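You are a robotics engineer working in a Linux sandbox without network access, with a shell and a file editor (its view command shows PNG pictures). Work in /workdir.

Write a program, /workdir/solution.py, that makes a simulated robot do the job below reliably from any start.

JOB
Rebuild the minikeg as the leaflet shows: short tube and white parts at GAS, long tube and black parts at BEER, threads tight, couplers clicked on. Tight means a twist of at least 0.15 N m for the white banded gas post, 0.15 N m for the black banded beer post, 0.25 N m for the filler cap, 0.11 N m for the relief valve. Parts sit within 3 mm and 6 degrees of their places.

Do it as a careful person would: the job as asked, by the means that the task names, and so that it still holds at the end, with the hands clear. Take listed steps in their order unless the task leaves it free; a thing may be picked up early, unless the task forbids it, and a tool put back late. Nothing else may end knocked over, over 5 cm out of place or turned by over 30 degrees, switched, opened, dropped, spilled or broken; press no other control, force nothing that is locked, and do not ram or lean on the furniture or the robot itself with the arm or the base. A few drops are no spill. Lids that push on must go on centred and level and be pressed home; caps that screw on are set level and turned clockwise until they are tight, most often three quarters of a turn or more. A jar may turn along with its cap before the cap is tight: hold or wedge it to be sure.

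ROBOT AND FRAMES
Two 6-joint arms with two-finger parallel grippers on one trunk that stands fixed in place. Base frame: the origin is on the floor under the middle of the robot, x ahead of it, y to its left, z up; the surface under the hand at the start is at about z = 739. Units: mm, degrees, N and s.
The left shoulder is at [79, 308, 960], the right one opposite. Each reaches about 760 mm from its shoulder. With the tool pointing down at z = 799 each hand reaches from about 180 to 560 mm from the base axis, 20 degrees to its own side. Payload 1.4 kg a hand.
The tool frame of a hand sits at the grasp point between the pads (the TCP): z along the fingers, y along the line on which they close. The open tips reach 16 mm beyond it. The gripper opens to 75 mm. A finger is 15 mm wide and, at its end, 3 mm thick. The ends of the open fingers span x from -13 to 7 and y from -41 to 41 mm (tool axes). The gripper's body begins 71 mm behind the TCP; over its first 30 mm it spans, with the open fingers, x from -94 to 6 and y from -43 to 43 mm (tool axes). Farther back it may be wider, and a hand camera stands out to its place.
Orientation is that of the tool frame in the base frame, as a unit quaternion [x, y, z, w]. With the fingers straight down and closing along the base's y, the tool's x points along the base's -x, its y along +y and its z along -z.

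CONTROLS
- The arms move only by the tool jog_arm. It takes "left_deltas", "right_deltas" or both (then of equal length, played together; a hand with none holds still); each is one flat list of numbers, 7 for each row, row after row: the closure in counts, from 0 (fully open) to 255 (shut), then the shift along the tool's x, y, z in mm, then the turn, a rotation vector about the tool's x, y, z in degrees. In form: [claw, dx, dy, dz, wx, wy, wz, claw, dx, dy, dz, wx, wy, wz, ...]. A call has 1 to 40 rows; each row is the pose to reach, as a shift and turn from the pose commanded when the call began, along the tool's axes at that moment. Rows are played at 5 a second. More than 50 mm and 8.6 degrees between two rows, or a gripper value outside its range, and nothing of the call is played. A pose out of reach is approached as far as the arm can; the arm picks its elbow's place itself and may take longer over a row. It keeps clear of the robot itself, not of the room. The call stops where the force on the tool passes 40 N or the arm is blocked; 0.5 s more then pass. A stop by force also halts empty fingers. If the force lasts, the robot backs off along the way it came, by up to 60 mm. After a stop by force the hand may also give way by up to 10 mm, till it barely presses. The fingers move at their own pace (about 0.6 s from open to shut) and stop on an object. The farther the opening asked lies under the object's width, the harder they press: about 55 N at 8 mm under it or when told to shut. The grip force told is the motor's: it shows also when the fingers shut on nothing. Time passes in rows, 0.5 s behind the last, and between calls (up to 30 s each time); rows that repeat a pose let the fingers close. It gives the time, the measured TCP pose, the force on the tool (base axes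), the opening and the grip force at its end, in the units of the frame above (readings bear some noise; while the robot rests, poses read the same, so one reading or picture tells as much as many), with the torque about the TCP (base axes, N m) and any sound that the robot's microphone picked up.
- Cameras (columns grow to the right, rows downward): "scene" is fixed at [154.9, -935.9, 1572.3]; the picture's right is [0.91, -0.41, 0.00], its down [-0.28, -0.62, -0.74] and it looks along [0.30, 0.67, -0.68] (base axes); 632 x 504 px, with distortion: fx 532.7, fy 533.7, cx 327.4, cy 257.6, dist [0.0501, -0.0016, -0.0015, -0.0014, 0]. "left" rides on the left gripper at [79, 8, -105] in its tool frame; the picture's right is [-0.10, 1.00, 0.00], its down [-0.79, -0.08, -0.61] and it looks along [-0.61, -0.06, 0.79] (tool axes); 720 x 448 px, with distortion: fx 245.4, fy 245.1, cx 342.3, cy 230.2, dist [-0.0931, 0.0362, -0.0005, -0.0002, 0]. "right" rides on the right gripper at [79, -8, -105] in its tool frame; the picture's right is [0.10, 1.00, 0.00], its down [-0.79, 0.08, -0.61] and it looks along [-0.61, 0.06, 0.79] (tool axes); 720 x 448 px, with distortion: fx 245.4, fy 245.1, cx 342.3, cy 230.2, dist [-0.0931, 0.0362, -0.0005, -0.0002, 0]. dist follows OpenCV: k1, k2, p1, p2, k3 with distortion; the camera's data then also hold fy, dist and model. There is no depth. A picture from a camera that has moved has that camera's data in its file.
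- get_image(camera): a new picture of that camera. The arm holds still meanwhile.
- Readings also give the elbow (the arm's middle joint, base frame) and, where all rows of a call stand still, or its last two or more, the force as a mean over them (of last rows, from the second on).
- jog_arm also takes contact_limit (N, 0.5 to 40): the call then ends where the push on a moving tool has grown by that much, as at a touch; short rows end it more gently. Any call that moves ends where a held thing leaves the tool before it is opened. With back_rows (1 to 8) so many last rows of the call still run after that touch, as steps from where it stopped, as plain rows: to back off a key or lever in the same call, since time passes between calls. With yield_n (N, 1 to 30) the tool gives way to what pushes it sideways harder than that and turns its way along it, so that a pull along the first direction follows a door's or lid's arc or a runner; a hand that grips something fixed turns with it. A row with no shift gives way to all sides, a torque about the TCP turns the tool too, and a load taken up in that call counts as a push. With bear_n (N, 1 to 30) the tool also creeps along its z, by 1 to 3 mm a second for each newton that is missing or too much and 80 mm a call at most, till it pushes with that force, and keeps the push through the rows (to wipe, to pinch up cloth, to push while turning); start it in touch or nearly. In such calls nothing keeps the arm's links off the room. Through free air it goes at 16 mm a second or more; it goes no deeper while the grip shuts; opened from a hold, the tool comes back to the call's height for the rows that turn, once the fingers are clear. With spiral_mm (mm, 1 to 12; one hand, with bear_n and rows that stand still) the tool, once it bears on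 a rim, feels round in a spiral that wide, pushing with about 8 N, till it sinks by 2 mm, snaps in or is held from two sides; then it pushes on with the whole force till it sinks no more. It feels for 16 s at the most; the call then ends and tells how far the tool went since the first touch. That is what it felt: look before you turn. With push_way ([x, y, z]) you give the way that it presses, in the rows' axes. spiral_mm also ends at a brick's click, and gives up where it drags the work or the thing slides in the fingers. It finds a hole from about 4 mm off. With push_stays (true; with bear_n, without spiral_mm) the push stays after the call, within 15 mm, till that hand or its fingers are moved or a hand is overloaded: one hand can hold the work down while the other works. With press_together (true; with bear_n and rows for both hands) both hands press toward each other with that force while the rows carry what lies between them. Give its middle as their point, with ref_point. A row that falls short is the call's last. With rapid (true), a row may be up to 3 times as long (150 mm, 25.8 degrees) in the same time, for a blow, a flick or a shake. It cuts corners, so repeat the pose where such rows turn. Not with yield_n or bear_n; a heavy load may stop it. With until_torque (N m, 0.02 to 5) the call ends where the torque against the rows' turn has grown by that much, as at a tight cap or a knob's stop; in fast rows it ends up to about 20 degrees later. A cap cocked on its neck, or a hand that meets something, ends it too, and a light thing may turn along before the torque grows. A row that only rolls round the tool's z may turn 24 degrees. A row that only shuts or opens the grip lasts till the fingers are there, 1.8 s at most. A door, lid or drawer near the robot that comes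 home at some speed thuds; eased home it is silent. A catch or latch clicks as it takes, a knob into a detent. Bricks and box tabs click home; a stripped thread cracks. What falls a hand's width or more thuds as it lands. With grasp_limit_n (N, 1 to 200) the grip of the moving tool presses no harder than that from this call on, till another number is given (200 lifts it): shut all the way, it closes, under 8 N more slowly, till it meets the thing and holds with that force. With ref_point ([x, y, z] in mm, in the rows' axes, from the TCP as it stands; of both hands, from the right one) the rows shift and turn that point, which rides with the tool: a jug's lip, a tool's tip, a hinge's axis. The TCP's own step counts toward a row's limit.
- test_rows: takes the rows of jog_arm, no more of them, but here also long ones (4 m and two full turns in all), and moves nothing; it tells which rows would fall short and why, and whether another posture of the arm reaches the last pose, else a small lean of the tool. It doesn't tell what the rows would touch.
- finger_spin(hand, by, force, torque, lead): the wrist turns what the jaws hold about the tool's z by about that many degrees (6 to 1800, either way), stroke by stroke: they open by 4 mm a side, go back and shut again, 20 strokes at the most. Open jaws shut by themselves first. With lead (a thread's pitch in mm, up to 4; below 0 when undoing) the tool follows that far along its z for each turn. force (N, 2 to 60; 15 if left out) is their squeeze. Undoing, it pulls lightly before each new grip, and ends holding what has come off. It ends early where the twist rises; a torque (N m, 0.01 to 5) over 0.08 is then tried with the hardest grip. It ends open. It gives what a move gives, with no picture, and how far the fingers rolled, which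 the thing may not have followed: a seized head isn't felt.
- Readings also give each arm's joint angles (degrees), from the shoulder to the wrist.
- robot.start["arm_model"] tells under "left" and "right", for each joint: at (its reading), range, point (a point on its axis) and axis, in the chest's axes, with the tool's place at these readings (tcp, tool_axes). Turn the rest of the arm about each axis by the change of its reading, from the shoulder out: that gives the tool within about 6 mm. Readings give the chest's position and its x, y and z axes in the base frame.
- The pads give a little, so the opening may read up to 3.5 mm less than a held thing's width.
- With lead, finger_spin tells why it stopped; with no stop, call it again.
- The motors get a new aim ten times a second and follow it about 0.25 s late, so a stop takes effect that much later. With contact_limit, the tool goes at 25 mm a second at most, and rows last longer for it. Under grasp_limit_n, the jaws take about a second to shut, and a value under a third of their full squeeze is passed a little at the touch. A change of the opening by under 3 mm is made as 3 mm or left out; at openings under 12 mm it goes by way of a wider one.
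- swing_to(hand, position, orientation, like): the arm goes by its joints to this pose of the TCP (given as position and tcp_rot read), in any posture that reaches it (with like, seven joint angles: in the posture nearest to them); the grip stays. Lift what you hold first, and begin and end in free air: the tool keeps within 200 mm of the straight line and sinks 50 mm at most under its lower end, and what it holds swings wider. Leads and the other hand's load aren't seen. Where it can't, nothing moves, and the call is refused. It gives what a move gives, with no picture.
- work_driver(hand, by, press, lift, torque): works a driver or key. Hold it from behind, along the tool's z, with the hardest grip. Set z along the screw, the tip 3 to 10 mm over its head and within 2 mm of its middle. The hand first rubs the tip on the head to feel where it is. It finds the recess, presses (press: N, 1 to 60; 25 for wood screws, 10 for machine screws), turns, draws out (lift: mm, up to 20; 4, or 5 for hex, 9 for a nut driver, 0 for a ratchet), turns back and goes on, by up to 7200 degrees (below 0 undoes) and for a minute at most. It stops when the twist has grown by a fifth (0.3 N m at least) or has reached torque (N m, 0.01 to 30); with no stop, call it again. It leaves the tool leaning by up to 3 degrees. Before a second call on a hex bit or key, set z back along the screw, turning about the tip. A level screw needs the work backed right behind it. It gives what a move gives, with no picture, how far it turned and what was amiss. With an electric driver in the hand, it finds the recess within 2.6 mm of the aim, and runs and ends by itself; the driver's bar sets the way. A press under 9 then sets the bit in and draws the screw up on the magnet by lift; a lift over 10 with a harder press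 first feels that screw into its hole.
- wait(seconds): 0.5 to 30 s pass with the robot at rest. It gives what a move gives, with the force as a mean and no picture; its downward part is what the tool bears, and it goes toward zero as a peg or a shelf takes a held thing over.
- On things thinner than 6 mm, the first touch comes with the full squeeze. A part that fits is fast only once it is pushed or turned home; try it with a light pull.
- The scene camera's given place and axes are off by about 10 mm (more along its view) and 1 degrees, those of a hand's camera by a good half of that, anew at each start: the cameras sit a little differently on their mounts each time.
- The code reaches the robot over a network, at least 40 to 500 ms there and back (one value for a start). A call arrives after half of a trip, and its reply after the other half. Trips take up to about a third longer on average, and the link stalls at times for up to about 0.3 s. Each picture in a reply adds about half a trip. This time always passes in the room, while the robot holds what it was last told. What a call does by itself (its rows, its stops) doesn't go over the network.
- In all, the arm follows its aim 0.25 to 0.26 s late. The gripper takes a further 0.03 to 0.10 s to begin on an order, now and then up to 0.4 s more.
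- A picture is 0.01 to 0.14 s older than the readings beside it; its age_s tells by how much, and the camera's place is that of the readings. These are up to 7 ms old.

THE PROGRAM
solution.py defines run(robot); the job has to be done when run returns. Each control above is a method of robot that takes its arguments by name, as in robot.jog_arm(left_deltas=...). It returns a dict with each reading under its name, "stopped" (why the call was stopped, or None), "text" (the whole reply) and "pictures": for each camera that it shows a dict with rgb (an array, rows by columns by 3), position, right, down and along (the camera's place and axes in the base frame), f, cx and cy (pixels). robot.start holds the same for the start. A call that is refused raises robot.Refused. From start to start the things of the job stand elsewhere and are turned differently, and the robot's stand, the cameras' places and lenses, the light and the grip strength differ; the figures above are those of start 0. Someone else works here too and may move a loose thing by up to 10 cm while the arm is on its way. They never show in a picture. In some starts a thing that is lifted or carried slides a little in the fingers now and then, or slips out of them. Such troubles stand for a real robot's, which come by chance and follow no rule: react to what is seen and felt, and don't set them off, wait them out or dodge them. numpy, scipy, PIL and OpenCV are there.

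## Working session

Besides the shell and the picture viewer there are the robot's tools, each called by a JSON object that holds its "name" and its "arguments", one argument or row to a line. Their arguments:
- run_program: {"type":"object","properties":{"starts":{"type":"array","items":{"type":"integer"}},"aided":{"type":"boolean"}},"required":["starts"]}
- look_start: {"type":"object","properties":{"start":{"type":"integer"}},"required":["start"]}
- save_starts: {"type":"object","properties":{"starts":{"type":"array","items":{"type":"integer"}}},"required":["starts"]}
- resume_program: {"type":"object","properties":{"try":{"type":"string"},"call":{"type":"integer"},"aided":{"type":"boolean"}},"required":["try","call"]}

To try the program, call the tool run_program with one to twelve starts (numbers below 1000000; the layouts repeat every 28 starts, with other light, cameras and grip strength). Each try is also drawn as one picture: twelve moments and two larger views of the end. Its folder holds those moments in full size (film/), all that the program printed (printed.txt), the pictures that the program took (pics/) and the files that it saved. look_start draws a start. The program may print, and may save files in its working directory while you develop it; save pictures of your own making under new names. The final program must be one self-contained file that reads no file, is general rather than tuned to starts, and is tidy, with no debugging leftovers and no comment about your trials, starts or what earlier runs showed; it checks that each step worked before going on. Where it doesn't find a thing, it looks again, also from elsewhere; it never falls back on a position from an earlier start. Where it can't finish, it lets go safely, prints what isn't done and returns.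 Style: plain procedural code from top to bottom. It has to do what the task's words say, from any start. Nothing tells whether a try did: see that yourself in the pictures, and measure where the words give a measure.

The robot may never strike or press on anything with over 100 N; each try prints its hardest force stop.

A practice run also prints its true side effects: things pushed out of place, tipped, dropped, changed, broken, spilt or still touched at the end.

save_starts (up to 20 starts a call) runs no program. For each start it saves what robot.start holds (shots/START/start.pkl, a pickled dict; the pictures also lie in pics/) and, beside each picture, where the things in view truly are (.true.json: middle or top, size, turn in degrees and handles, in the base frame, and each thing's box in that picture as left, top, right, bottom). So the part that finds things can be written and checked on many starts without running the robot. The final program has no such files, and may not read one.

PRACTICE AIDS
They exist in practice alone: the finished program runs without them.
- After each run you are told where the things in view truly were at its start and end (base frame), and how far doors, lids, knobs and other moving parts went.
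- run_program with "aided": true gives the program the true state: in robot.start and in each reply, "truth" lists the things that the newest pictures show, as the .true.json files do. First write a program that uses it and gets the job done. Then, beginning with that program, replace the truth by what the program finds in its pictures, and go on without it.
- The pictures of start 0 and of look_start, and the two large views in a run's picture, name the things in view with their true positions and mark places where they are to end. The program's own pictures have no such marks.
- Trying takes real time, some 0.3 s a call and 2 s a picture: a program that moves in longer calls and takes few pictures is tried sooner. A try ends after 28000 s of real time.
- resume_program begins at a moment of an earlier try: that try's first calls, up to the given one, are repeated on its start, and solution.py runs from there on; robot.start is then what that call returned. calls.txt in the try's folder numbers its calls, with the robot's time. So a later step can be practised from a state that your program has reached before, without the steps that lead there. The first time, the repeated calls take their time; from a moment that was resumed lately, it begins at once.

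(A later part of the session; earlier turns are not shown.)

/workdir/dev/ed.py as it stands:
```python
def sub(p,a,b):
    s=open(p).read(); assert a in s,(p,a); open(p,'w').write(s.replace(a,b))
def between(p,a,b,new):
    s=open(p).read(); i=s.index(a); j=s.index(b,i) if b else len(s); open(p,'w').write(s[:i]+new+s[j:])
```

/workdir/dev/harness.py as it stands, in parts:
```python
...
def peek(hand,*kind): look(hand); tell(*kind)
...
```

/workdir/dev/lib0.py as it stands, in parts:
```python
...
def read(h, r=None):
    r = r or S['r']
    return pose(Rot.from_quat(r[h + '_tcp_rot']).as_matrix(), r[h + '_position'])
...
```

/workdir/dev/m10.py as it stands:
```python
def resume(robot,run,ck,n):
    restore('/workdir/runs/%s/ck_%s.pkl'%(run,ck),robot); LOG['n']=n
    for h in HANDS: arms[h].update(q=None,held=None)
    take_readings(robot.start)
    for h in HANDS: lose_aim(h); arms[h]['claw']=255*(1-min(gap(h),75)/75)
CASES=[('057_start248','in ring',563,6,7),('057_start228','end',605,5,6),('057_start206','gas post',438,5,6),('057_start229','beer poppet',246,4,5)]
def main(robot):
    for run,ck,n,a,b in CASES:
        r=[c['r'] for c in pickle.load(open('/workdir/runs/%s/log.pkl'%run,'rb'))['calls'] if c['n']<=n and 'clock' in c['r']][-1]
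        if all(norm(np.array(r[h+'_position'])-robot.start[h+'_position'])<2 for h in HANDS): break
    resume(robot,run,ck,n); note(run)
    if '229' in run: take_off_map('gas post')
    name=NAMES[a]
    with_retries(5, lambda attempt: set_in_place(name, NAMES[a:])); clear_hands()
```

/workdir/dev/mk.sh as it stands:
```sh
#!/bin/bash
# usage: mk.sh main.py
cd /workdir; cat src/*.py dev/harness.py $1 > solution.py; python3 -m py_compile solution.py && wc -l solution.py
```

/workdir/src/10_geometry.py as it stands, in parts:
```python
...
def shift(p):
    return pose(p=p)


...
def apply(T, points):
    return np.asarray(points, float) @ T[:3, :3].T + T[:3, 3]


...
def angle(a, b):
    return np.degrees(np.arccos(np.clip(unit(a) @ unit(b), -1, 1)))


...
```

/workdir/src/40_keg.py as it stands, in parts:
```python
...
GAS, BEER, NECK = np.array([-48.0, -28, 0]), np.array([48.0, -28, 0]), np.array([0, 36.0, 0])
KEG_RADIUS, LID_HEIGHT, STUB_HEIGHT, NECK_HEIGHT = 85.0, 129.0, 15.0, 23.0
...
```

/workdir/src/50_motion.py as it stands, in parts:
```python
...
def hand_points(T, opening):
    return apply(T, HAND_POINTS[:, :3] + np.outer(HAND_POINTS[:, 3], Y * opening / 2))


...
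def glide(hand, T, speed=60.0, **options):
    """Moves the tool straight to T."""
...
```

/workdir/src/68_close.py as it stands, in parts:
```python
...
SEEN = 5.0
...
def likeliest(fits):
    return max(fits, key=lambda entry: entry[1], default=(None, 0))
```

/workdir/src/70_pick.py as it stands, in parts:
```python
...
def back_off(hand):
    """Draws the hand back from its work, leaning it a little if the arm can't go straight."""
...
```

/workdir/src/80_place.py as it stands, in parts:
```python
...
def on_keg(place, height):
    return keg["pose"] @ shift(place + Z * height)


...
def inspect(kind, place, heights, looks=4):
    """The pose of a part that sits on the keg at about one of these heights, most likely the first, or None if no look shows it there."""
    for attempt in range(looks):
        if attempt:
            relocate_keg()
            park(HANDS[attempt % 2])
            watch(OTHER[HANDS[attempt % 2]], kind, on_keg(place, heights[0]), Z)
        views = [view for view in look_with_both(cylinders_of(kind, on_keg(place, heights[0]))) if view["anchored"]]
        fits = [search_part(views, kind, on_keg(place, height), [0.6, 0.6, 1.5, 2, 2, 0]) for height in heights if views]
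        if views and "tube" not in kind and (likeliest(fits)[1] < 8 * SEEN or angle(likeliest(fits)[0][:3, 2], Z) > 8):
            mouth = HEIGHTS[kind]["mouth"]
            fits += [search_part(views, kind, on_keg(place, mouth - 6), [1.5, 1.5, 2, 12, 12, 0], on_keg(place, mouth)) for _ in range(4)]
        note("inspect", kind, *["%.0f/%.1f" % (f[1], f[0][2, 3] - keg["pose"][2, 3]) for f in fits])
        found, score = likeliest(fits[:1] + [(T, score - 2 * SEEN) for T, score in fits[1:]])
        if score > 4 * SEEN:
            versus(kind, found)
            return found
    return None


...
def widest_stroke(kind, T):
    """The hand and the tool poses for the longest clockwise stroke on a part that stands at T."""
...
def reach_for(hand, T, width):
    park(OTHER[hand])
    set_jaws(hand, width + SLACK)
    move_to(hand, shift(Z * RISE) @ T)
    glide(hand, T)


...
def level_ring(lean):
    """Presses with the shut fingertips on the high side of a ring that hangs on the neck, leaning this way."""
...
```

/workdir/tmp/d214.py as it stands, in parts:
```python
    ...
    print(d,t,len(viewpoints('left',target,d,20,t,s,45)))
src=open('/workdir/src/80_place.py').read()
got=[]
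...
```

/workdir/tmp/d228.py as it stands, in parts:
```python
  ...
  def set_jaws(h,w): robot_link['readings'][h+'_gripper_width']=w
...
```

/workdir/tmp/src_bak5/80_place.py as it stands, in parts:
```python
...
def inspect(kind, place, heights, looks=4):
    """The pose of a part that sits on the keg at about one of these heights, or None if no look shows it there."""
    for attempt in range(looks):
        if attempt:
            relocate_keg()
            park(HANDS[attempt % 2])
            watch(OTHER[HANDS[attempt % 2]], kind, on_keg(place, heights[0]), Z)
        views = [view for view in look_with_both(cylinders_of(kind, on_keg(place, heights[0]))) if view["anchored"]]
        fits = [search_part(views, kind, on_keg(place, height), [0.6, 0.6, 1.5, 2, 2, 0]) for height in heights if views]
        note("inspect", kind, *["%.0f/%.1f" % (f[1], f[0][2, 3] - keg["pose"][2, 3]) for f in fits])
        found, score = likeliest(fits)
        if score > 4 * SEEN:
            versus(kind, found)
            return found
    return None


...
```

```bash
cd /workdir; cat src/70_pick.py
```

```text
# ---------------------------------------------------------------- picking up

# Where a part is held: height on the part, how far the fingertips reach below that, the width there, the squeeze in N.
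GRIPS = {"short tube": (51, 7, 14, 35), "long tube": (129, 7, 14, 40), "poppet": (19, 4.5, 11, 25), "gas post": (14, 9, 25.5, 55),
         "beer post": (14, 9, 25.5, 55), "ring": (6.5, 3.5, 6, 12), "cap": (15, 8, 53.6, 55), "valve": (20, 8, 20.4, 45),
         "gas coupler": (25, 9, 26, 55), "beer coupler": (25, 9, 26, 55)}
RISE, SLACK = 45.0, 14.0
parts = {}


def put_down_on_map(name, kind, T):
    parts[name] = dict(kind=kind, pose=T)
    obstacles[name] = bounds(kind, T)


def take_off_map(name):
    parts.pop(name, None)
    obstacles.pop(name, None)


def upright(T):
    return bool(abs(T[2, 2]) > 0.7)


def plain(T):
    """The same place for a round part, with its y axis level."""
    return pose(rz(heading(T[:3, 2])) @ ry(angle(T[:3, 2], Z)), T[:3, 3])


def grips_on(kind, T, slant, skew=0, roll=0, edge=0, along=0, narrower=0):
    """Ways to hold a part that rests at T, with the tool at this slant to its axis; a lying part at no slant is taken by its ends.

    With a skew the closing jaws turn a lying part by that much. Roll is added to the turns round the part's axis, edge moves
    the part toward the pads' front edges, along moves the pads along the part, and narrower is taken off the jaws' opening.
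    """
    height, depth, width, _ = GRIPS[kind]
    attitudes = [aimed(0, slant)]
    if "tube" in kind and not upright(T):
        height, width = length_of(kind) - (17 if slant < 0 else 24), 7.6
    if abs(slant) < 30 and not upright(T):
        height, width, attitudes, along = length_of(kind) / 2, length_of(kind), [rx(90), rx(-90)], 0
    spot, opening = apply(T, Z * (height + along)), min(75, width + SLACK + abs(skew) / 3 - abs(narrower))
    floor = keg["pose"][2, 3] if spot[2] > keg["pose"][2, 3] and norm((spot - keg["pose"][:3, 3])[:2]) < KEG_RADIUS + 15 else bench_z()
    cost = abs(slant) / 25 * upright(T) + 5 * (len(attitudes) - 1) + (skew / 15) ** 2 + (abs(edge) + abs(along) + abs(narrower)) / 4
    for turn, attitude, wall in itertools.product(range(0, 360, 15), attitudes, (-24, 24) if kind == "ring" else [0]):
        part = turned_about(spot, skew, plain(T)) @ pose(rz(turn + roll))
        R = part[:3, :3] @ attitude
        reach = min(depth, spot[2] - floor - 1.5 - abs(R[2, 1]) * (opening / 2 + 3))
        if R[2, 2] < -0.4 and abs(R[2, 1]) < (0.3 if reach > 3.5 else 0.1):
            down = -unit(R[2] * [1, 0, 1])
            aside = 7.5 * np.clip(down[0] / 0.7, -1, 1)
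            pad = np.array([aside + edge - 3.3, 0, 16.3]) - (max(reach, 3.5) - (7.5 - abs(aside)) * abs(down[0])) * down
            pad[2] -= max(abs(slant) - 35, 0) / 5 if "tube" in kind and upright(T) else 0
            place = pose(R, spot + wall * part[:3, 1] - R @ pad)
            yield dict(tool=place, grip=inverse(place) @ part, pad=pad, width=width, opening=opening, cost=cost)


def backed(T, distance=RISE):
    """Where the tool comes from: along its fingers near the bench, from above elsewhere."""
    return T @ shift(-Z * distance) if T[2, 3] < bench_z() + 90 else shift(Z * distance) @ T


def back_off(hand):
    """Draws the hand back from its work, leaning it a little if the arm can't go straight."""
    T = tool(hand)
    for lean in np.linspace(0, 12, 300):
        goal = backed(T) @ from_step(RANDOM.normal(0, lean, 6) * [0.3, 0.3, 1, 1, 1, 1])
        if straight(hand, T, goal):
            return glide(hand, goal)


def descent(kind, T):
    """How far a tool at T, which holds the part at the mouth of its place, can lead it down."""
    way = HEIGHTS[kind]["mouth"] - HEIGHTS[kind]["led"]
    return min(way, hand_points(T, 0)[:, 2].min() - keg["pose"][2, 3] - STUB_HEIGHT - 5) if "tube" in kind else way


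def blind_at(hand, T):
    """Whether the platform hides the fingertips' goal from the hand's camera on the way to T."""
    platform, planes, margin = box_hull(*PLATFORM, 8.0)
    eyes = [(inverse(platform) @ backed(T, distance) @ mount(hand))[:3, 3] for distance in (25, RISE)]
    return behind_hull(np.array(eyes), apply(inverse(platform) @ T, Z * 16), planes, margin).any()


def handiest(hand, poses, name, opening, bound=np.inf, goal=None, margin=6.0):
    """Of these tool poses the one that suits best for work and for the way there: its awkwardness and its index."""
    heights, reachable, best = HEIGHTS[kind_of(name)], [], (bound, None)
    fitting = goal is not None and goal[2, 3] > keg["pose"][2, 3]
    for index, T in enumerate(poses):
        if joints_for(hand, T, margin) is None:
            continue
        lifts = (min(0, 5 - descent(kind_of(name), T)), heights["top"] - heights["mouth"] + 30) if fitting else ()
        postures = [joints_for(hand, place, margin) for place in [T, backed(T, RISE / 2), backed(T)] + [shift(Z * lift) @ T for lift in lifts]]
        over_bench = hand_points(T, opening)[HAND_POINTS[:, 2] < -30, 2].min() - bench_z()
        if over_bench > 6 and all(q is not None for q in postures):
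            slack = np.minimum(np.min(postures, 0) - JOINT_MIN, JOINT_MAX - np.max(postures, 0))
            reachable.append((15 / over_bench + (8 / slack).sum() + 4 * abs(T[2, 1]), index, postures))
    things = surroundings(hand, ("bench", name), False) if reachable else []
    for strain, index, postures in sorted(reachable):
        if strain + 0.3 < best[0]:
            space = min(clearance(hand, q, things, opening) for q in postures)
            cost = strain + (12 / space if space > 2 else 12 - 3 * space) + 6 * (goal is None and blind_at(hand, poses[index]))
            if space > -10 and cost < best[0]:
                best = (cost, index)
    return best


def holds_at(goal, grip, step=15):
    """Tool poses that hold a part at the goal."""
    poses = [plain(goal) @ pose(rz(turn)) @ inverse(grip) for turn in range(0, 360, step)]
    return [T for T in poses if T[2, 2] < 0.2 and abs(T[2, 1]) < 0.2]


def ways_to_take(name, T, styles):
    """For each hand and style of grip, the handiest way to take the part from T; the best come first."""
    ways = []
    for style in styles:
        holds = list(grips_on(parts[name]["kind"], T, *style))
        for hand in HANDS if holds else ():
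            cost, index = handiest(hand, [hold["tool"] for hold in holds], name, holds[0]["opening"])
            if index is not None:
                ways.append(dict(holds[index], cost=cost + holds[index]["cost"], hand=hand, style=style))
    return sorted(ways, key=lambda way: way["cost"])


def best_move(name, ways, goal):
    """Of these ways to take a part the best for bringing it to the goal; the cost is infinite if none will do."""
    best = dict(cost=np.inf)
    for way in ways:
        cost = way["cost"] + angle(way["grip"][:3, 2], -Z) / 25 * upright(goal)
        if cost + 1.5 < best["cost"]:
            putting, index = handiest(way["hand"], holds_at(goal, way["grip"]), name, way["opening"], best["cost"] - cost, goal)
            if index is not None:
                best = dict(way, cost=cost + putting, goal=goal)
    return best


def plan_move(name, start, goal):
    """The best hand and grip to take a part from start to its place on the keg; a grip that brings the camera down to the lid comes last."""
    if upright(start):
        ways = ways_to_take(name, start, zip((0, 15, -15, 30, -30, 40, -42, 50, -50, 58, 65)))
    else:
        ways = ways_to_take(name, start, itertools.product((-42, -48, -55, -62), (0, 12, -12)))
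        ways += [dict(way, cost=way["cost"] + 7) for way in ways_to_take(name, start, zip((58, 64, 70)))]
    return best_move(name, ways, goal)


def any_ways_to_take(name):
    """Ways to take a part however it may then sit in the hand, bred from random ones."""
    T, ways = parts[name]["pose"], []
    limits = np.array([70, 0, 8, 3, 0, 6] if T[2, 2] > 0.7 else [140, 40, 8, 5, 6, 8])
    for generation in range(12):
        styles = RANDOM.uniform(-1, 1, (120, 6)) * limits * [1, *[min(1, (generation + 1) / 3)] * 5]
        for k, way in enumerate(ways[:8] * 10):
            styles[k] = np.clip(way["style"] + RANDOM.normal(0, [5, 4, 3, 1.5, 2, 2]), -limits, limits)
        ways = sorted(ways + ways_to_take(name, T, styles), key=lambda way: way["cost"])[:12]
        if ways and ways[0]["cost"] < 6 + generation:
            break
    return [way for way in ways if way["cost"] < 28]


def resting(kind, place, yaw, tilt):
    """The pose of a part that rests on the bench with its middle over the place."""
    T = pose(rz(yaw) @ ry(tilt), (place[0], place[1], 0)) @ shift(-Z * length_of(kind) / 2)
    c, s = cos_sin(tilt)
    T[2, 3] = bench_z() - (PROFILES[kind][:, 0] * c - PROFILES[kind][:, 1] * s).min()
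    return T


def free_spots(name):
    """Places on the bench where there is room to put the part."""
    spots = corners(range(240, 560, 10), range(-420, 420, 10), [bench_z() + 10])
    spots = spots[from_edge(spots) > 130]
    space = np.min([distance_to(thing, spots) for thing in surroundings("left", ("bench", name), False)], axis=0)
    return spots[space > min(85, np.percentile(space, 90))]


def plan_detour(name, goal):
    """A move to a free place on the bench from which the part can be taken to the goal; its cost is that of the move from there."""
    kind, ways, spots = parts[name]["kind"], any_ways_to_take(name), free_spots(name)
    tilt = STANCES[kind][1 if kind == "cap" and parts[name]["pose"][2, 2] < 0.7 else 0]
    least, best = np.inf, dict(cost=np.inf)
    for attempt in range(240 if ways else 0):
        spot = spots[RANDOM.integers(len(spots))]
        yaw = heading(ARM_BASE[HANDS[attempt % 2]] - spot) + RANDOM.uniform(-90, 90)
        first = best_move(name, ways, resting(kind, spot, yaw, tilt))
        if first["cost"] + 11 < least:
            second = min(plan_move(name, first["goal"], goal)["cost"], 40 + abs(spot[1]) / 40)
            if first["cost"] + 2 * second < least:
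                least, best = first["cost"] + 2 * second, dict(first, cost=second)
        if least - ways[0]["cost"] < 14 + attempt / 4:
            break
    return best


def fit_part(views, kind, T, spread, reaches, axes=np.eye(3)):
    """Fits a part's pose; spread gives its freedom along the axes in mm and round them in degrees."""
    centre = shift(Z * length_of(kind) / 2)
    outline = part_outline(kind)

    def centred(eye):
        return outline(apply(centre, eye)) - np.r_[centre[:3, 3], np.zeros(4)]
    moves = np.diag(spread) @ np.kron(np.eye(2), axes.T @ T[:3, :3]) * [1, 1, 1, 1, 1, 0]
    fit = fit_outline(views, centred, T @ centre, moves, reaches)
    return dict(fit, pose=fit["pose"] @ inverse(centre))


def move_to(hand, T):
    q = joints_for(hand, T, 3)
    if q is None:
        raise Trouble("out of reach for the %s arm" % hand)
    travel(hand, q)


def sight_part(hand, name, miss):
    """Corrects the part's place on the map, which may be off by about this many mm, by a look from close by."""
    kind, T, view = parts[name]["kind"], parts[name]["pose"], look(hand)
    view["hulls"] += [box_hull(*obstacles[thing], 0.0) for thing in ("platform", "block", "rack")]
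    spread = [miss, miss, 1, 1, 1, 0] if upright(T) else [miss, miss, 1, 0, 4 if "post" in kind else 1, 50 * miss / length_of(kind)]
    pivot = pose(rz(heading(T[:3, 2])), middle_of(kind, T))
    found, score = likeliest(search_part([view], kind, T, spread, pivot) for _ in range(3))
    note("pick fit", name, score, to_step(inverse(pivot) @ found @ inverse(T) @ pivot))
    middle = middle_of(kind, found)
    if score < SEEN * (1 + norm(middle - pivot[:3, 3]) / 4):
        if visible(view, apply(T, SKINS[kind][:, :3])).mean() < 0.3:
            return
        take_off_map(name)
        raise Trouble("the %s isn't where it was" % name)
    sight, lift = unit(middle - view["camera"][:3, 3]), middle[2] - pivot[2, 3]
    put_down_on_map(name, kind, shift(-sight * lift * sight[2] / (sight[2] ** 2 + 0.15)) @ found)


def moved_along(plan, start, T):
    """The planned hold for a part that turns out to rest at T rather than at start."""
    spot = apply(plan["tool"], plan["pad"])
    step = apply(T @ inverse(start), spot) - spot
    yaw = 0 if upright(T) else wrap(heading(T[:3, 2]) - heading(start[:3, 2]))
    if norm(step) > 14 or abs(yaw) > 20:
        raise Trouble("the part doesn't lie as it seemed to")
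    step[2] = max(step[2], -(spot[2] - bench_z()) / 25)
    turn = shift(step) @ turned_about(spot, yaw, np.eye(4))
    return dict(plan, tool=turn @ plan["tool"], grip=inverse(turn @ plan["tool"]) @ T @ inverse(start) @ plan["tool"] @ plan["grip"])


def pick_up(name, plan):
    hand, kind, start = plan["hand"], parts[name]["kind"], parts[name]["pose"]
    park(OTHER[hand])
    space = clearance(hand, joints_for(hand, backed(plan["tool"]), 0), surroundings(hand), 75)
    set_jaws(hand, np.clip(75 + 2 * (space - 8), plan["opening"], 75))
    move_to(hand, backed(plan["tool"]))
    sight_part(hand, name, 4.5)
    set_jaws(hand, plan["opening"])
    glide(hand, backed(moved_along(plan, start, parts[name]["pose"])["tool"], 25))
    sight_part(hand, name, 2.0)
    held = dict(moved_along(plan, start, parts[name]["pose"]), name=name, kind=kind)
    glide(hand, held["tool"], 25)
    miss = settle(hand, held["pad"], apply(held["tool"], held["pad"]), 1.0, 6, 0.7)
    note("pick miss", miss)
    if miss > 3.5:
        glide(hand, backed(held["tool"]))
        raise Trouble("the fingers don't get to the %s" % name)
    set_jaws(hand, 0, grasp_limit_n=GRIPS[kind][3])
    slip = inverse(tool(hand)) @ held["tool"]
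    note("at grasp", to_step(slip), "width", gap(hand))
    arms[hand]["held"] = dict(held, grip=shift(-Y * apply(slip, held["pad"])) @ slip @ held["grip"])
    take_off_map(name)
    if not fits_jaws(hand, held["width"]):
        let_go(hand)
        raise Trouble("the fingers missed the %s" % name)
    glide(hand, backed(held["tool"]), 50)


def let_go(hand):
    width, arms[hand]["held"] = max(arms[hand]["held"]["width"], gap(hand)), None
    relax(hand)
    set_jaws(hand, width + SLACK)
    back_off(hand)


def hold_for(hand, goal):
    held = arms[hand]["held"]
    poses = holds_at(goal, held["grip"], 5)
    index = handiest(hand, poses, held["name"], held["width"] + SLACK, 24, goal, 3.2)[1]
    if index is None:
        raise Trouble("the %s can't be brought to its place in this grip" % held["name"])
    return poses[index]


def set_down(hand, goal):
    held = arms[hand]["held"]
    T = hold_for(hand, goal)
    move_to(hand, backed(T))
    glide(hand, shift(Z * 6) @ T, 40)
    if (tool(hand) - T)[2, 3] < 9:
        glide(hand, shift(-Z * 1.5) @ T, 15, free=False)
    put_down_on_map(held["name"], held["kind"], goal)
    let_go(hand)


def put_away(hand):
    """Lays or stands the held part on a free place of the bench, away from where it is now."""
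    held = arms[hand]["held"]
    spots = sorted(RANDOM.permutation(free_spots(held["name"]))[:60], key=lambda spot: norm((spot - tool(hand)[:3, 3])[:2]) < 150)
    stances = STANCES[held["kind"]]
    for (tilt, bound), spot in itertools.product([(tilt, 8) for tilt in stances] + [(tilt, 16) for tilt in stances + (0, 50)], spots):
        goal = resting(held["kind"], spot, RANDOM.uniform(0, 360), tilt)
        if handiest(hand, holds_at(goal, held["grip"]), held["name"], held["width"] + SLACK, bound)[1] is not None:
            return set_down(hand, goal)
    raise Trouble("no place to put the %s" % held["name"])


def move_aside(name):
    for way in any_ways_to_take(name)[:1]:
        pick_up(name, way)
        put_away(way["hand"])


def drag_out(name):
    """Draws a part out of a narrow place with the shut fingertips pressed on its top."""
    kind, part = parts[name]["kind"], parts[name]["pose"]
    skin, things = apply(part, FINE_SKINS[kind][:, :3]), {hand: surroundings(hand, (name,), False) for hand in HANDS}

    def stroke(hand, style):
        """The style holds the first attitude, its change on the way, and how far from its middle the part is touched."""
        aside = np.clip(style[6] / 200, -0.4, 0.4)
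        top = skin[norm(skin - apply(part, Z * length_of(kind) * (0.5 + aside)) - 20 * Z).argmin()]
        first, last, poses, space = aimed(*style[:3]), aimed(*style[:3] + style[3:6]), [], 8.0
        way = -unit(first[:, 2] * [1, 1, 0])
        for R, out, up in ((last, 35, 15), (first, 0, 1), (first, 0, -5), (last, 35, -5)):
            T = pose(R, top + way * out - R @ (-3, 0, 15))
            T[2, 3] += top[2] + up - hand_points(T, 0)[HAND_POINTS[:, 2] > 10, 2].min()
            q = joints_for(hand, T, 4)
            if q is None:
                return dict(worth=-np.inf, space=-np.inf, hand=hand, style=style)
            poses, space = poses + [T], min(space, clearance(hand, q, things[hand], 0) + 3 * (up < 0))
        return dict(worth=space + 3 * way[0] - 5 * abs(aside) - norm(style[3:6]) / 20, space=space, hand=hand, style=style, poses=poses)
    tribes = [[stroke(hand, RANDOM.uniform(-1, 1, 7) * [180, 80, 80, 10, 10, 10, 80]) for _ in range(600)] for hand in HANDS * 2]
    for width in np.geomspace(15, 1, 30):
        tribes = [sorted(ways, key=lambda way: -way["worth"])[:5] for ways in tribes]
        tribes = [ways + [stroke(way["hand"], RANDOM.normal(way["style"], width)) for way in ways * 8] for ways in tribes]
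    best = max(sum(tribes, []), key=lambda way: way["worth"])
    note("DRAG", [(ways[0]["hand"], round(ways[0]["space"], 1)) for ways in tribes], best["hand"], best["space"], np.round(best["style"]))
    if best["space"] > -1:
        hand = best["hand"]
        park(OTHER[hand])
        set_jaws(hand, 0)
        move_to(hand, best["poses"][0])
        for T in best["poses"][1:] + best["poses"][:1]:
            glide(hand, T, 20, free=False)
            note("  drag", (tool(hand) - T)[:3, 3], robot_link["readings"][hand + "_force"], robot_link["readings"]["stopped"])
            peek(hand)


def neighbours(name, reach):
    """The loose parts within this reach of the part, the nearest first."""
    spot = obstacles[name][0][None, :3, 3]
    distances = sorted((distance_to(obstacles[other], spot)[0], other) for other in parts if other != name)
    return [other for distance, other in distances if distance < reach]


def fetch(name, goal):
    """Takes the part in a grip that suits the goal, laying it or what is in the way elsewhere first if need be; gives the hand."""
    in_the_way = neighbours(name, 150)
    for _ in range(6):
        plan = plan_move(name, parts[name]["pose"], goal)
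        detour = plan_detour(name, goal) if plan["cost"] > 12 else plan
        note("PLAN", name, *[(way.get("hand"), np.round(way.get("style", 0)), round(way["cost"], 1)) for way in (plan, detour)])
        if detour["cost"] < plan["cost"] - 3:
            pick_up(name, detour)
            set_down(detour["hand"], detour["goal"])
        elif plan["cost"] < np.inf:
            pick_up(name, plan)
            return plan["hand"]
        elif in_the_way:
            move_aside(in_the_way.pop(0))
        else:
            break
    if distance_to(PLATFORM, obstacles[name][0][None, :3, 3])[0] < 70:
        drag_out(name)
    take_off_map(name)
    raise Trouble("no way to take the %s" % name)
```

```bash
cd /workdir; grep -n -A16 "def level_ring" tmp/src_bak*/80_place.py | head -40; for r in 058 059 060; do ls -d runs/${r}_*; done; grep -n -A16 "def level_ring" runs/058_*/solution.py runs/059_*/solution.py 2>/dev/null | cut -c1-200 | head -50
```

```text
runs/058_start248
runs/059_start248
runs/060_start229
runs/059_start248/solution.py:2229:def level_ring(lean):
runs/059_start248/solution.py-2230-    """Presses with the shut fingertips on the high side of a ring that hangs on the neck, leaning this way."""
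runs/059_start248/solution.py-2231-    spot = on_keg(NECK, NECK_HEIGHT)[:3, 3] - 28 * unit(lean * [1, 1, 0])
runs/059_start248/solution.py-2232-    hand, stroke = widest_stroke("valve", shift(spot))
runs/059_start248/solution.py-2233-    T = max(stroke, key=lambda T: abs(T[:2, 0] @ lean[:2]))
runs/059_start248/solution.py-2234-    T = shift(spot - apply(T, (-3, 0, 16))) @ T
runs/059_start248/solution.py-2235-    reach_for(hand, shift(Z * 14) @ T, -SLACK)
runs/059_start248/solution.py-2236-    glide(hand, shift(-Z * 7) @ T, 10, free=False)
runs/059_start248/solution.py-2237-    back_off(hand)
runs/059_start248/solution.py-2238-
runs/059_start248/solution.py-2239-
runs/059_start248/solution.py-2240-def screw_down(kind, T, twist, turned):
runs/059_start248/solution.py-2241-    """Turns the part on from this many degrees till it resists with well over this twist; tells whether it came to that.
runs/059_start248/solution.py-2242-
runs/059_start248/solution.py-2243-    In its first strokes a post is also worked up and down, since it may stand on its poppet.
runs/059_start248/solution.py-2244-    """
runs/059_start248/solution.py-2245-    hand, stroke = widest_stroke(kind, T)
```

```bash
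cd /workdir; cat src/50_motion.py; cat dev/n.sh dev/t.sh; cat dev/vf.py
```

```text
# ---------------------------------------------------------------- keeping clear of things

class Trouble(Exception):
    """A step didn't go as planned."""


robot_link = dict(robot=None, readings=None)
arms = {hand: dict(q=None, play=np.zeros(6), aim=None, sure=True, claw=0, held=None, way=[]) for hand in HANDS}
# Things to keep clear of, by name: a pose and half sizes, (radius, height) of a cylinder or (x, y, z) of a box.
PLATFORM, WALL = (shift((30, 0, 830)), (130, 480, 30)), (2000, 2000, 2000)
obstacles = {"platform": PLATFORM, "trunk": (shift((-60, 0, 1200)), (110, 400)),
             "bench": (shift((500, 0, 650)), (900, 1500, 100)), "unseen": (shift((500, 0, 790)), (900, 1500, 100)),
             "back wall": (shift(X * (600 + WALL[0])), WALL), "next bench": (shift(-Y * (760 + WALL[1])), WALL)}
# The room's frame lies at the bench's front left corner.
room = {}
NOMINAL_BENCH, BENCH_SIZE, ARM_MARGIN = 739.0, (750, 1290), 12.0
# The robot itself keeps its hands this far from the platform.
PLATFORM_GUARD = 9.0


def surface_points(piece, spacing):
    hull = ConvexHull(piece)
    weights = np.array([(a, b, 24 - a - b) for a in range(25) for b in range(25 - a)]) / 24
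    points = np.vstack([piece[hull.vertices]] + [weights @ piece[face] for face in hull.simplices])
    first = np.unique(np.floor(points / spacing), axis=0, return_index=True)[1]
    return np.vstack([piece[hull.vertices], points[first]])


HAND_POINTS = np.vstack([np.c_[points, np.full(len(points), side)] for side, piece in HAND_PIECES
                         for points in [surface_points(piece, 6 if piece[:, 2].max() > 0 else 16)]])


def tool(hand):
    return tool_at(hand, arms[hand]["q"] + arms[hand]["play"])


def gap(hand):
    return robot_link["readings"][hand + "_gripper_width"]


def fits_jaws(hand, width):
    return -4.5 < gap(hand) - width < 3.5


def bench_z():
    return NOMINAL_BENCH if keg["pose"] is None else keg["pose"][2, 3] - LID_HEIGHT


def from_edge(points):
    """How far these points lie inside the bench's edges."""
    local = apply(inverse(room["corner"]), points)[..., :2] * [1, -1]
    return np.minimum(local, BENCH_SIZE - local).min(-1)


def arm_balls(hand, q):
    """Rows of middle and radius that cover an arm as far as its wrist."""
    _, points, axes = chain(hand, true_joints(hand, q, errors[hand]))
    middles = np.vstack([np.linspace(points[1], points[2], 7)[1:], np.linspace(points[2], points[3], 7), points[4], points[4] - 55 * axes[4]])
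    return np.c_[middles, np.r_[np.full(6, 45), np.full(7, 58), 42, 42]]


def hand_points(T, opening):
    return apply(T, HAND_POINTS[:, :3] + np.outer(HAND_POINTS[:, 3], Y * opening / 2))


def distance_to(obstacle, points):
    T, half = obstacle
    local = np.abs((points - T[:3, 3]) @ T[:3, :3])
    excess = (local if len(half) == 3 else np.c_[np.hypot(local[:, 0], local[:, 1]), local[:, 2]]) - half
    return norm(np.maximum(excess, 0)) + np.minimum(excess.max(1), 0)


def surroundings(hand, ignore=(), other_arm=True):
    """All that the hand has to keep clear of."""
    things = [obstacle for name, obstacle in obstacles.items() if name not in ignore]
    things += [(shift(ARM_BASE[side] - 20 * Z), (55, 55)) for side in HANDS if side != hand]
    if keg["pose"] is not None:
        things += [(T @ shift(Z * ((low + high) / 2 + 3 * (high > 0))), (radius, (high - low) / 2)) for T, radius, low, high in keg_cylinders(keg["pose"])]
    return things + arm_shapes(OTHER[hand], arms[OTHER[hand]]["q"]) if other_arm else things


def arm_shapes(hand, q):
    T, held = tool_at(hand, q), arms[hand]["held"]
    shapes = [(shift(ball[:3]), (ball[3] + ARM_MARGIN, ball[3] + ARM_MARGIN)) for ball in arm_balls(hand, q)]
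    for side, piece in HAND_PIECES:
        shapes.append((T @ shift((piece.max(0) + piece.min(0) + Y * side * gap(hand)) / 2), np.ptp(piece, axis=0) / 2 + ARM_MARGIN))
    return shapes + ([bounds(held["kind"], T @ held["grip"])] if held else [])


def clearance(hand, q, things, opening, load=None):
    """The least distance of the arm, the hand and a load's balls from the things."""
    T, arm = tool_at(hand, q), arm_balls(hand, q)
    groups = [np.c_[hand_points(T, opening), np.zeros(len(HAND_POINTS))], arm[3:]]
    if load is not None:
        groups.append(np.c_[apply(T, load[:, :3]), load[:, 3]])
    own = np.vstack([arm[:5], np.r_[ARM_BASE[hand] - 20 * Z, 65]])
    least = min(60.0, (norm(groups[0][::4, None, :3] - own[:, :3]) - own[:, 3]).min())
    if groups[0][:, 0].min() < 240:
        allowed = distance_to(PLATFORM, hand_points(forward(hand, q), opening)).min() - PLATFORM_GUARD
        least = min(least, allowed, 4 * allowed)
    middles, sizes = np.array([T[:3, 3] for T, _ in things]), np.array([sum(h * h for h in half) ** 0.5 for _, half in things])
    for balls in groups:
        middle = balls[:, :3].mean(0)
        far = norm(middles - middle) - sizes - (norm(balls[:, :3] - middle) + balls[:, 3]).max()
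        for k in np.argsort(far):
            if far[k] < least:
                least = min(least, (distance_to(things[k], balls[:, :3]) - balls[:, 3]).min())
    return least


def plan_way(hand, goal):
    """Corner points in joint space of a free way to the goal."""
    start, held = arms[hand]["q"], arms[hand]["held"]
    things, load = surroundings(hand), balls_of(held["kind"], held["grip"]) if held else None
    ends = [(forward(hand, q)[:3, 3], clearance(hand, q, things, gap(hand), load) - 2) for q in (start, goal)]

    def space(q):
        place, least = forward(hand, q)[:3, 3], clearance(hand, q, things, gap(hand), load)
        return max(least, 4) if least > min([25.0] + [first + 0.15 * max(norm(place - end) - 15, 0) for end, first in ends]) else 0

    def free(a, b):
        length, share = np.abs(b - a) @ [9, 9, 7, 4, 3, 2] + 1, 0.0
        while share < 1:
            step = space(a + share * (b - a))
            if not step:
                return False
            share += step / length
        return True

    def lifted(q):
        T = shift(Z * RANDOM.uniform(0, 90)) @ tool_at(hand, q) @ shift(-Z * max(0, RANDOM.uniform(-60, 60)))
        return [via for via in [joints_for(hand, T, 3)] if via is not None and RANDOM.random() < 0.7]

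    for boldness in np.r_[0, np.linspace(0.01, 1.5, 500)]:
        way = [start, goal]
        if boldness:
            way_back = arms[hand]["way"][-2::-1][:RANDOM.integers(1, 6)] if RANDOM.random() < 0.3 * boldness else []
            first, last = [start] + (way_back or lifted(start)), lifted(goal) + [goal]
            shares = np.sort(RANDOM.beta(0.7, 0.7, RANDOM.integers(3)))[:, None]
            lifts = RANDOM.uniform(0, 30, (len(shares), 2)) @ [[0, -1, 0, 0.7, 0, 0], [0, 0, -1, 0.7, 0, 0]]
            vias = first[-1] + shares * (last[0] - first[-1]) + boldness ** 0.5 * lifts + boldness ** 2 * RANDOM.normal(0, [8, 6, 12, 15, 15, 15], lifts.shape)
            way = first + list(np.clip(vias, JOINT_MIN + 5, JOINT_MAX - 5)) + last
        legs = list(zip(way, way[1:]))
        if all(space(a + share * (b - a)) for share in (0.5, 1, 0.2, 0.8) for a, b in legs) and all(free(a, b) for a, b in legs):
            return way
    raise Trouble("no free way for the %s arm" % hand)


# ---------------------------------------------------------------- moving

# How far each joint trails its aim through friction, and how far the link trails the motor, in degrees.
FRICTION = np.array([0.22, 0.65, 0.6, 0.48, 0.42, 0.35])
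PLAY = np.array([0.14, 0.06, 0.0, 0.0, 0.06, 0.04])
# The torque of each motor in N m for a degree that it trails.
STIFFNESS = np.array([1.4, 1.4, 1.4, 0.175, 0.175, 0.175])
PARKED = {"left": np.array([20, -20, 95, 76, 0, 0.0]), "right": np.array([-45, -20, 95, 76, 0, 0.0])}


def take_readings(readings):
    robot_link["readings"] = readings
    for hand, arm in arms.items():
        q = read_joints(hand, readings)
        if arm["q"] is None:
            arm["aim"] = q
        else:
            arm["play"] = np.clip(arm["play"] - 0.5 * (q - arm["q"]), -PLAY, PLAY)
        arm["q"] = q
    return readings


def call(control, **arguments):
    robot = robot_link["robot"]
    try:
        return take_readings(getattr(robot, control)(**arguments))
    except robot.Refused as refusal:
        raise Trouble("refused: %s" % refusal)


def look(name):
    picture = robot_link["robot"].get_image(camera=name)["pictures"][name]
    view = make_view(name, picture, {hand: arms[hand]["q"] + arms[hand]["play"] for hand in HANDS}, {hand: gap(hand) for hand in HANDS})
    view["cylinders"] = [] if keg["pose"] is None else keg_cylinders(keg["pose"])
    return view


def lose_aim(hand):
    """The robot has changed the arm's aim by itself; it lies near where the arm is."""
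    arms[hand].update(aim=arms[hand]["q"], sure=False)


def send(hand, aims, **options):
    """Plays joint aims as rows, with more rows put between those that lie too far apart."""
    arm = arms[hand]
    rows, last = [], arm["aim"]
    limits = np.array([48, 8.3]) * (3 if options.get("rapid") else 1)
    for aim in aims:
        step = to_step(inverse(forward(hand, last)) @ forward(hand, aim))
        rows += list(np.linspace(last, aim, int(max(norm(step.reshape(2, 3)) / limits)) + 2)[1:])
        last = aim
    for first in range(0, len(rows), 40):
        back = inverse(forward(hand, arm["aim"]))
        deltas = np.ravel([np.r_[arm["claw"], to_step(back @ forward(hand, q))] for q in rows[first:first + 40]])
        reply = call("jog_arm", **{hand + "_deltas": deltas.tolist()}, **options)
        arm["aim"] = rows[first:first + 40][-1]
        if "out of reach" in reply["text"]:
            reply["stopped"] = "out of reach"
        if reply["stopped"]:
            lose_aim(hand)
            break
    if arm["held"] and not fits_jaws(hand, arm["held"]["width"]):
        raise Trouble("the %s slipped out" % arm["held"]["name"])
    return reply


def follow(hand, path, free=True, **options):
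    """Leads the joints along a path, aiming ahead of each by its friction."""
    arm = arms[hand]
    lead, aims = arm["aim"] - arm["q"], []
    for before, q in zip([arm["q"]] + list(path), path):
        pace = np.tanh(np.abs(q - before) / 0.12)
        lead = (1 - pace) * 0.7 * lead + pace * np.sign(q - before) * FRICTION
        aims.append(q + lead)
    reply = send(hand, aims + aims[-1:], **options)
    if free and not reply["stopped"]:
        surprise = arm["q"] + lead - arm["aim"]
        arm["aim"] = arm["aim"] + surprise - np.clip((0.8 if arm["sure"] else 0.3) * surprise, -1.5 * FRICTION, 1.5 * FRICTION)
        arm["sure"] = True
    return reply


def eased(count):
    """Shares of a way, in steps of at most 1 / count, that begin and end slowly."""
    n = int(np.ceil(count + 1.5))
    steps = np.minimum(1, np.minimum(np.arange(1, n + 1) / 2, np.arange(n, 0, -1) / 3))
    return np.cumsum(steps) / steps.sum()


def travel(hand, goal):
    """Takes the arm through free air to these joint angles."""
    for _ in range(3):
        way = arms[hand]["way"] = plan_way(hand, goal)
        fine = np.vstack([np.linspace(a, b, 12) for a, b in zip(way, way[1:])])
        poses = [forward(hand, q) for q in fine]
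        steps = np.array([norm(to_step(inverse(a) @ b).reshape(2, 3)) for a, b in zip(poses, poses[1:])])
        rows = np.r_[0, np.cumsum((steps / ([40, 12] if arms[hand]["held"] else [55, 18])).max(1))]
        path = np.array([np.interp(eased(rows[-1]) * rows[-1], rows, joint) for joint in fine.T]).T
        reply = follow(hand, path, rapid=True)
        if reply["stopped"]:
            raise Trouble("stopped on the way: %s" % reply["stopped"])
        if np.abs(arms[hand]["q"] - goal).max() < 4:
            return
    raise Trouble("the %s arm doesn't get there" % hand)


def travel_to_any(hand, goals):
    """Takes the arm to one of the first of these postures that it can get to, if there is one."""
    for index in (0, 1, 2, 4, 7, 11, 17, 25, 40):
        try:
            if index < len(goals):
                return travel(hand, goals[index])
        except Trouble:
            note("  no way to", index)
            continue


def straight(hand, A, B, speed=60.0, margin=2.0):
    """Joint angles row by row along the straight way between two tool poses, or None."""
    step = to_step(inverse(A) @ B)
    path = [joints_for(hand, A @ from_step(step * share), margin) for share in eased(max(norm(step[:3]) * 5 / speed, norm(step[3:]) / 7))]
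    return None if any(q is None for q in path) else path


def glide(hand, T, speed=60.0, **options):
    """Moves the tool straight to T."""
    path = straight(hand, tool(hand), T, speed)
    if path is None:
        raise Trouble("out of reach for the %s arm" % hand)
    play = np.clip(arms[hand]["play"] - 0.5 * (path[-1] - arms[hand]["q"]), -PLAY, PLAY)
    return follow(hand, [q - play for q in path], **options)


def settle(hand, point, target, tolerance=0.5, tries=8, vertical=0.3):
    """Nudges shoulder and wrist till a point of the tool is at the target or is held up; gives the miss, in which height counts less."""
    arm, used, weights = arms[hand], [1, 3, 4], np.array([1, 1, vertical])
    for attempt in range(tries + 1):
        here = apply(tool(hand), point)
        miss, lead = (target - here) * weights, arm["aim"] - arm["q"]
        if attempt == tries or norm(miss) < tolerance * (1 + 0.1 * attempt) or np.any(np.abs(lead) > 3.2 * FRICTION):
            return norm(miss)
        _, points, axes = chain(hand, arm["q"])
        J = (np.radians(np.cross(axes, here - points)) * weights).T[:, used]
        change = np.zeros(6)
        change[used] = np.linalg.solve(J.T @ J + np.diag([1.5, 0.2, 0.2]), J.T @ miss)
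        ahead = np.sign(change) * np.maximum(np.sign(change) * lead, 0.55 * FRICTION)
        aim = arm["q"] + np.where(np.abs(change) > 0.06, ahead + 0.8 * change, 0.7 * lead)
        send(hand, [aim, aim])


def relax(hand):
    """Takes away the push of an arm that is held up."""
    if np.any(np.abs(arms[hand]["aim"] - arms[hand]["q"]) > 2.5 * FRICTION):
        send(hand, [arms[hand]["q"]] * 2)


def set_jaws(hand, opening, **options):
    arms[hand]["claw"] = float(np.clip(255 * (1 - opening / 75), 0, 255))
    return send(hand, [arms[hand]["aim"]], **options)


def aimed(yaw, tilt=0.0, lean=0.0):
    """A tool attitude: straight down with the camera looking toward yaw, then fingers swung that way by tilt and aside by lean."""
    return rz(yaw) @ ry(180 - tilt) @ rx(lean)


def unfold(hand):
    """Draws the hand's camera out from under the shoulder of an arm that is folded up."""
    q = arms[hand]["q"]
    if q[1] < JOINT_MIN[1] + 5:
        follow(hand, np.linspace(q, q + [0, 25, -8, -28, 0, 0], 8)[1:])
        park(hand)


def park(hand):
    """Takes the arm to its own side; the other arm goes first if it is in the way."""
    if np.abs(arms[hand]["q"] - PARKED[hand]).max() > 4:
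        try:
            travel(hand, PARKED[hand])
        except Trouble:
            note("  park both")
            for side in (OTHER[hand], hand):
                travel(side, PARKED[side])
#!/bin/bash
# n.sh run from to [exclude-regex]
awk -v a=$2 -v b=$3 '$1>=a && $1<=b' /workdir/runs/$1/notes.txt | grep -Ev "${4:-ZZZZ}" | sed -E 's/\["(left|right) joints allow[^]]*\]"\]?//; s/ +/ /g; s/\[ /[/g; s/ None//; s/ \[\]//; s/array//g; s/np.float64//g; s/^ ?([0-9]+) [0-9.]+/\1/' | cut -c1-${W:-130}
#!/bin/bash
# t.sh run pattern before after [exclude]
n=$(grep TROUBLE /workdir/runs/$1/notes.txt | grep -m1 "$2" | awk '{print $1}'); echo "== $1 $n"
/workdir/dev/n.sh $1 $((n-$3)) $((n+$4)) "${5:-anchor|held fit|TRUTH|box}" | sed 's/np.int64//g' | cut -c1-${W:-110}
# show logged fits: vf.py run mm n n n
exec(open('/workdir/dev/off.py').read())
L=load_run(sys.argv[1]); mm=float(sys.argv[2]); ims=[]
for n in map(int,sys.argv[3:]):
    fs=[f for f in L['fits'] if f['n']==n]; f=max(fs,key=lambda f:f['fit']['match']); k=f['kind']; T=f['fit']['pose']
    for m,cam in f['views']:
        v=dict(get_view(L,m,False),camera=cam)
        ims.append(zoom(v,middle_of(k,T),mm,400,[outline_pts(v,k,T)[::2]],gamma=.8))
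        print(m,[(t['centre'],t['yaw'],t['tilt']) for t in v['truth'] or [] if KIND.get(t['name'])==k],middle_of(k,T),f['fit']['match'])
mont(ims,'tmp/a.png',4)
```

```bash
cd /workdir; cat > tmp/e.py <<'EOF'
exec(open('/workdir/dev/ed.py').read())
s=open('src/80_place.py').read()
a=s.index('def level_ring'); b=s.index('def screw_down')
s=s[:a]+'''def level_ring(lean):
    """Frees a ring that hangs on the neck's rim, leaning this way: the jaws open inside it and then press on it from above."""
    mouth = on_keg(NECK, NECK_HEIGHT + 1.5)[:3, 3]
    hand, stroke = widest_stroke("valve", shift(mouth))
    T = max(stroke, key=lambda T: abs(T[:3, 1] @ lean))
    T = shift(mouth - apply(T, (-3, 0, 15))) @ T
    T[2, 3] += mouth[2] - hand_points(T, 0)[:, 2].min()
    reach_for(hand, T, 0)
    for lift, opening in ((0, 41), (0, 32), (14, 45), (-4, 45)):
        glide(hand, shift(Z * lift) @ T, 15, free=lift > 0)
        set_jaws(hand, opening)
        peek(hand, "ring")
    back_off(hand)


'''+s[b:]
open('src/80_place.py','w').write(s)
sub('src/80_place.py','''        if views and "tube" not in kind and (likeliest(fits)[1] < 8 * SEEN or angle(likeliest(fits)[0][:3, 2], Z) > 8):
''','''        found, score = likeliest(fits)
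        if views and "tube" not in kind and (score < 8 * SEEN or angle(found[:3, 2], Z) > 8 or (found - on_keg(place, heights[0]))[2, 3] > 6):
''')
EOF
python3 tmp/e.py; grep -n -A4 "def likeliest" src/*.py; dev/mk.sh dev/m10.py
```

```text
src/68_close.py:70:def likeliest(fits):
src/68_close.py-71-    return max(fits, key=lambda entry: entry[1], default=(None, 0))
src/68_close.py-72-
2555 solution.py
```

{"name": "resume_program", "arguments": {
  "try": "runs/057_start248",
  "call": 563,
  "aided": true
}}

```text
start 248: the program ran to its end; ended at 1406 s after 25 calls; force stops 0; side effects: none; picture: runs/061_start248/film.png
truly, at the start (base frame, mm): minikeg middle [380.0, 20.0, 807.0], turned 49.0 degrees; short gas tube middle [292.0, 205.0, 757.0], turned -67.0 degrees; poppet valve middle [526.0, 46.0, 744.0], turned 27.0 degrees; long beer tube middle [510.0, 283.0, 802.0], turned -119.0 degrees; poppet valve middle [389.0, 338.0, 744.0], turned 46.0 degrees; sealing ring middle [426.0, -279.0, 735.0], turned 116.0 degrees; white banded gas post middle [471.0, 432.0, 744.0], turned 95.0 degrees; gas coupler middle [473.0, -140.0, 745.0], turned 39.0 degrees; black banded beer post middle [627.0, 28.0, 744.0], turned -73.0 degrees; beer coupler middle [530.0, -282.0, 745.0], turned -17.0 degrees; filler cap middle [294.0, -212.0, 745.0], turned -98.0 degrees; relief valve middle [225.0, 312.0, 741.0], turned 62.0 degrees; parts block middle [392.0, 236.0, 740.0], turned -86.0 degrees; tube rack middle [494.0, 255.0, 749.0], turned -119.0 degrees
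truly, at the end (base frame, mm): minikeg middle [380.0, 21.0, 807.0], turned 48.0 degrees; sealing ring middle [352.0, 45.0, 865.0], turned -126.0 degrees; white banded gas post middle [369.0, -34.0, 882.0], turned -145.0 degrees; gas coupler middle [473.0, -140.0, 745.0], turned 39.0 degrees; black banded beer post middle [433.0, 38.0, 882.0], turned 48.0 degrees; beer coupler middle [530.0, -282.0, 745.0], turned -17.0 degrees; filler cap middle [294.0, -212.0, 745.0], turned -98.0 degrees; relief valve middle [225.0, 312.0, 741.0], turned 62.0 degrees; parts block middle [392.0, 236.0, 740.0], turned -86.0 degrees; tube rack middle [494.0, 255.0, 749.0], turned -119.0 degrees
cpu 7 real 43 calls 588 MB 250
```

{"name": "resume_program", "arguments": {
  "try": "runs/057_start206",
  "call": 438,
  "aided": true
}}

```text
start 206: the program ran to its end; ended at 2423 s after 488 calls; force stops 0; side effects: none; picture: runs/062_start206/film.png
truly, at the start (base frame, mm): minikeg middle [414.0, -147.0, 818.0], turned 162.0 degrees; short gas tube middle [563.0, 1.0, 768.0], turned -124.0 degrees; poppet valve middle [393.0, -1.0, 756.0], turned -98.0 degrees; long beer tube middle [445.0, 134.0, 813.0], turned -97.0 degrees; poppet valve middle [159.0, -70.0, 756.0], turned -22.0 degrees; sealing ring middle [184.0, -393.0, 746.0], turned -26.0 degrees; white banded gas post middle [245.0, 54.0, 755.0], turned 0.0 degrees; gas coupler middle [349.0, -378.0, 756.0], turned -20.0 degrees; black banded beer post middle [153.0, -130.0, 755.0], turned 115.0 degrees; beer coupler middle [441.0, -433.0, 756.0], turned -164.0 degrees; filler cap middle [249.0, -196.0, 756.0], turned 117.0 degrees; relief valve middle [310.0, 115.0, 752.0], turned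 -124.0 degrees; parts block middle [355.0, 102.0, 751.0], turned -96.0 degrees; tube rack middle [442.0, 102.0, 760.0], turned -97.0 degrees; leaflet middle [627.0, -483.0, 875.0], turned -96.0 degrees
truly, at the end (base frame, mm): minikeg middle [414.0, -147.0, 818.0], turned 162.0 degrees; long beer tube middle [378.0, -106.0, 823.0], turned -122.0 degrees; poppet valve middle [378.0, -106.0, 895.0], turned -30.0 degrees; sealing ring middle [184.0, -393.0, 746.0], turned -26.0 degrees; white banded gas post middle [468.0, -135.0, 893.0], turned -45.0 degrees; gas coupler middle [349.0, -378.0, 756.0], turned -20.0 degrees; black banded beer post middle [140.0, -136.0, 755.0], turned -155.0 degrees; beer coupler middle [441.0, -433.0, 756.0], turned -164.0 degrees; filler cap middle [341.0, -276.0, 756.0], turned -166.0 degrees; relief valve middle [310.0, 115.0, 752.0], turned -124.0 degrees; parts block middle [355.0, 102.0, 751.0], turned -96.0 degrees; tube rack middle [442.0, 102.0, 760.0], turned -97.0 degrees; leaflet middle [627.0, -483.0, 875.0], turned -96.0 degrees
Setback: no way to take the beer post
Setback: no way to take the beer post
Setback: no way to take the beer post
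Setback: no way to take the beer post
Setback: the cap isn't where it was
Traceback (most recent call last):
  File "solution.py", line 2483, in run
    main(Proxy(robot))
    ~~~~^^^^^^^^^^^^^^
  File "solution.py", line 2555, in main
    with_retries(5, lambda attempt: set_in_place(name, NAMES[a:])); clear_hands()
    ~~~~~~~~~~~~^^^^^^^^^^^^^^^^^^^^^^^^^^^^^^^^^^^^^^^^^^^^^^^^^^
  File "solution.py", line 2405, in with_retries
    return action(attempt)
  File "solution.py", line 2555, in <lambda>
    with_retries(5, lambda attempt: set_in_place(name, NAMES[a:])); clear_hands()
                                    ~~~~~~~~~~~~^^^^^^^^^^^^^^^^^
  File "solution.py", line 2380, in set_in_place
    insert(fetch(name, on_keg(place, HEIGHTS[kind]["mouth"])), place)
           ~~~~~^^^^^^^^^^^^^^^^^^^^^^^^^^^^^^^^^^^^^^^^^^^^^
  File "solution.py", line 1957, in fetch
    move_aside(in_the_way.pop(0))
    ~~~~~~~~~~^^^^^^^^^^^^^^^^^^^
  File "solution.py", line 1896, in move_aside
    pick_up(name, way)
    ~~~~~~~^^^^^^^^^^^
  File "solution.py", line 1833, in pick_up
    sight_part(hand, name, 4.5)
    ~~~~~~~~~~^^^^^^^^^^^^^^^^^
  File "solution.py", line 1810, in sight_part
    raise Trouble("the %s isn't where it was" % name)
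<run_path>.Trouble: the cap isn't where it was

cpu 850 real 1723 calls 926 MB 441
```

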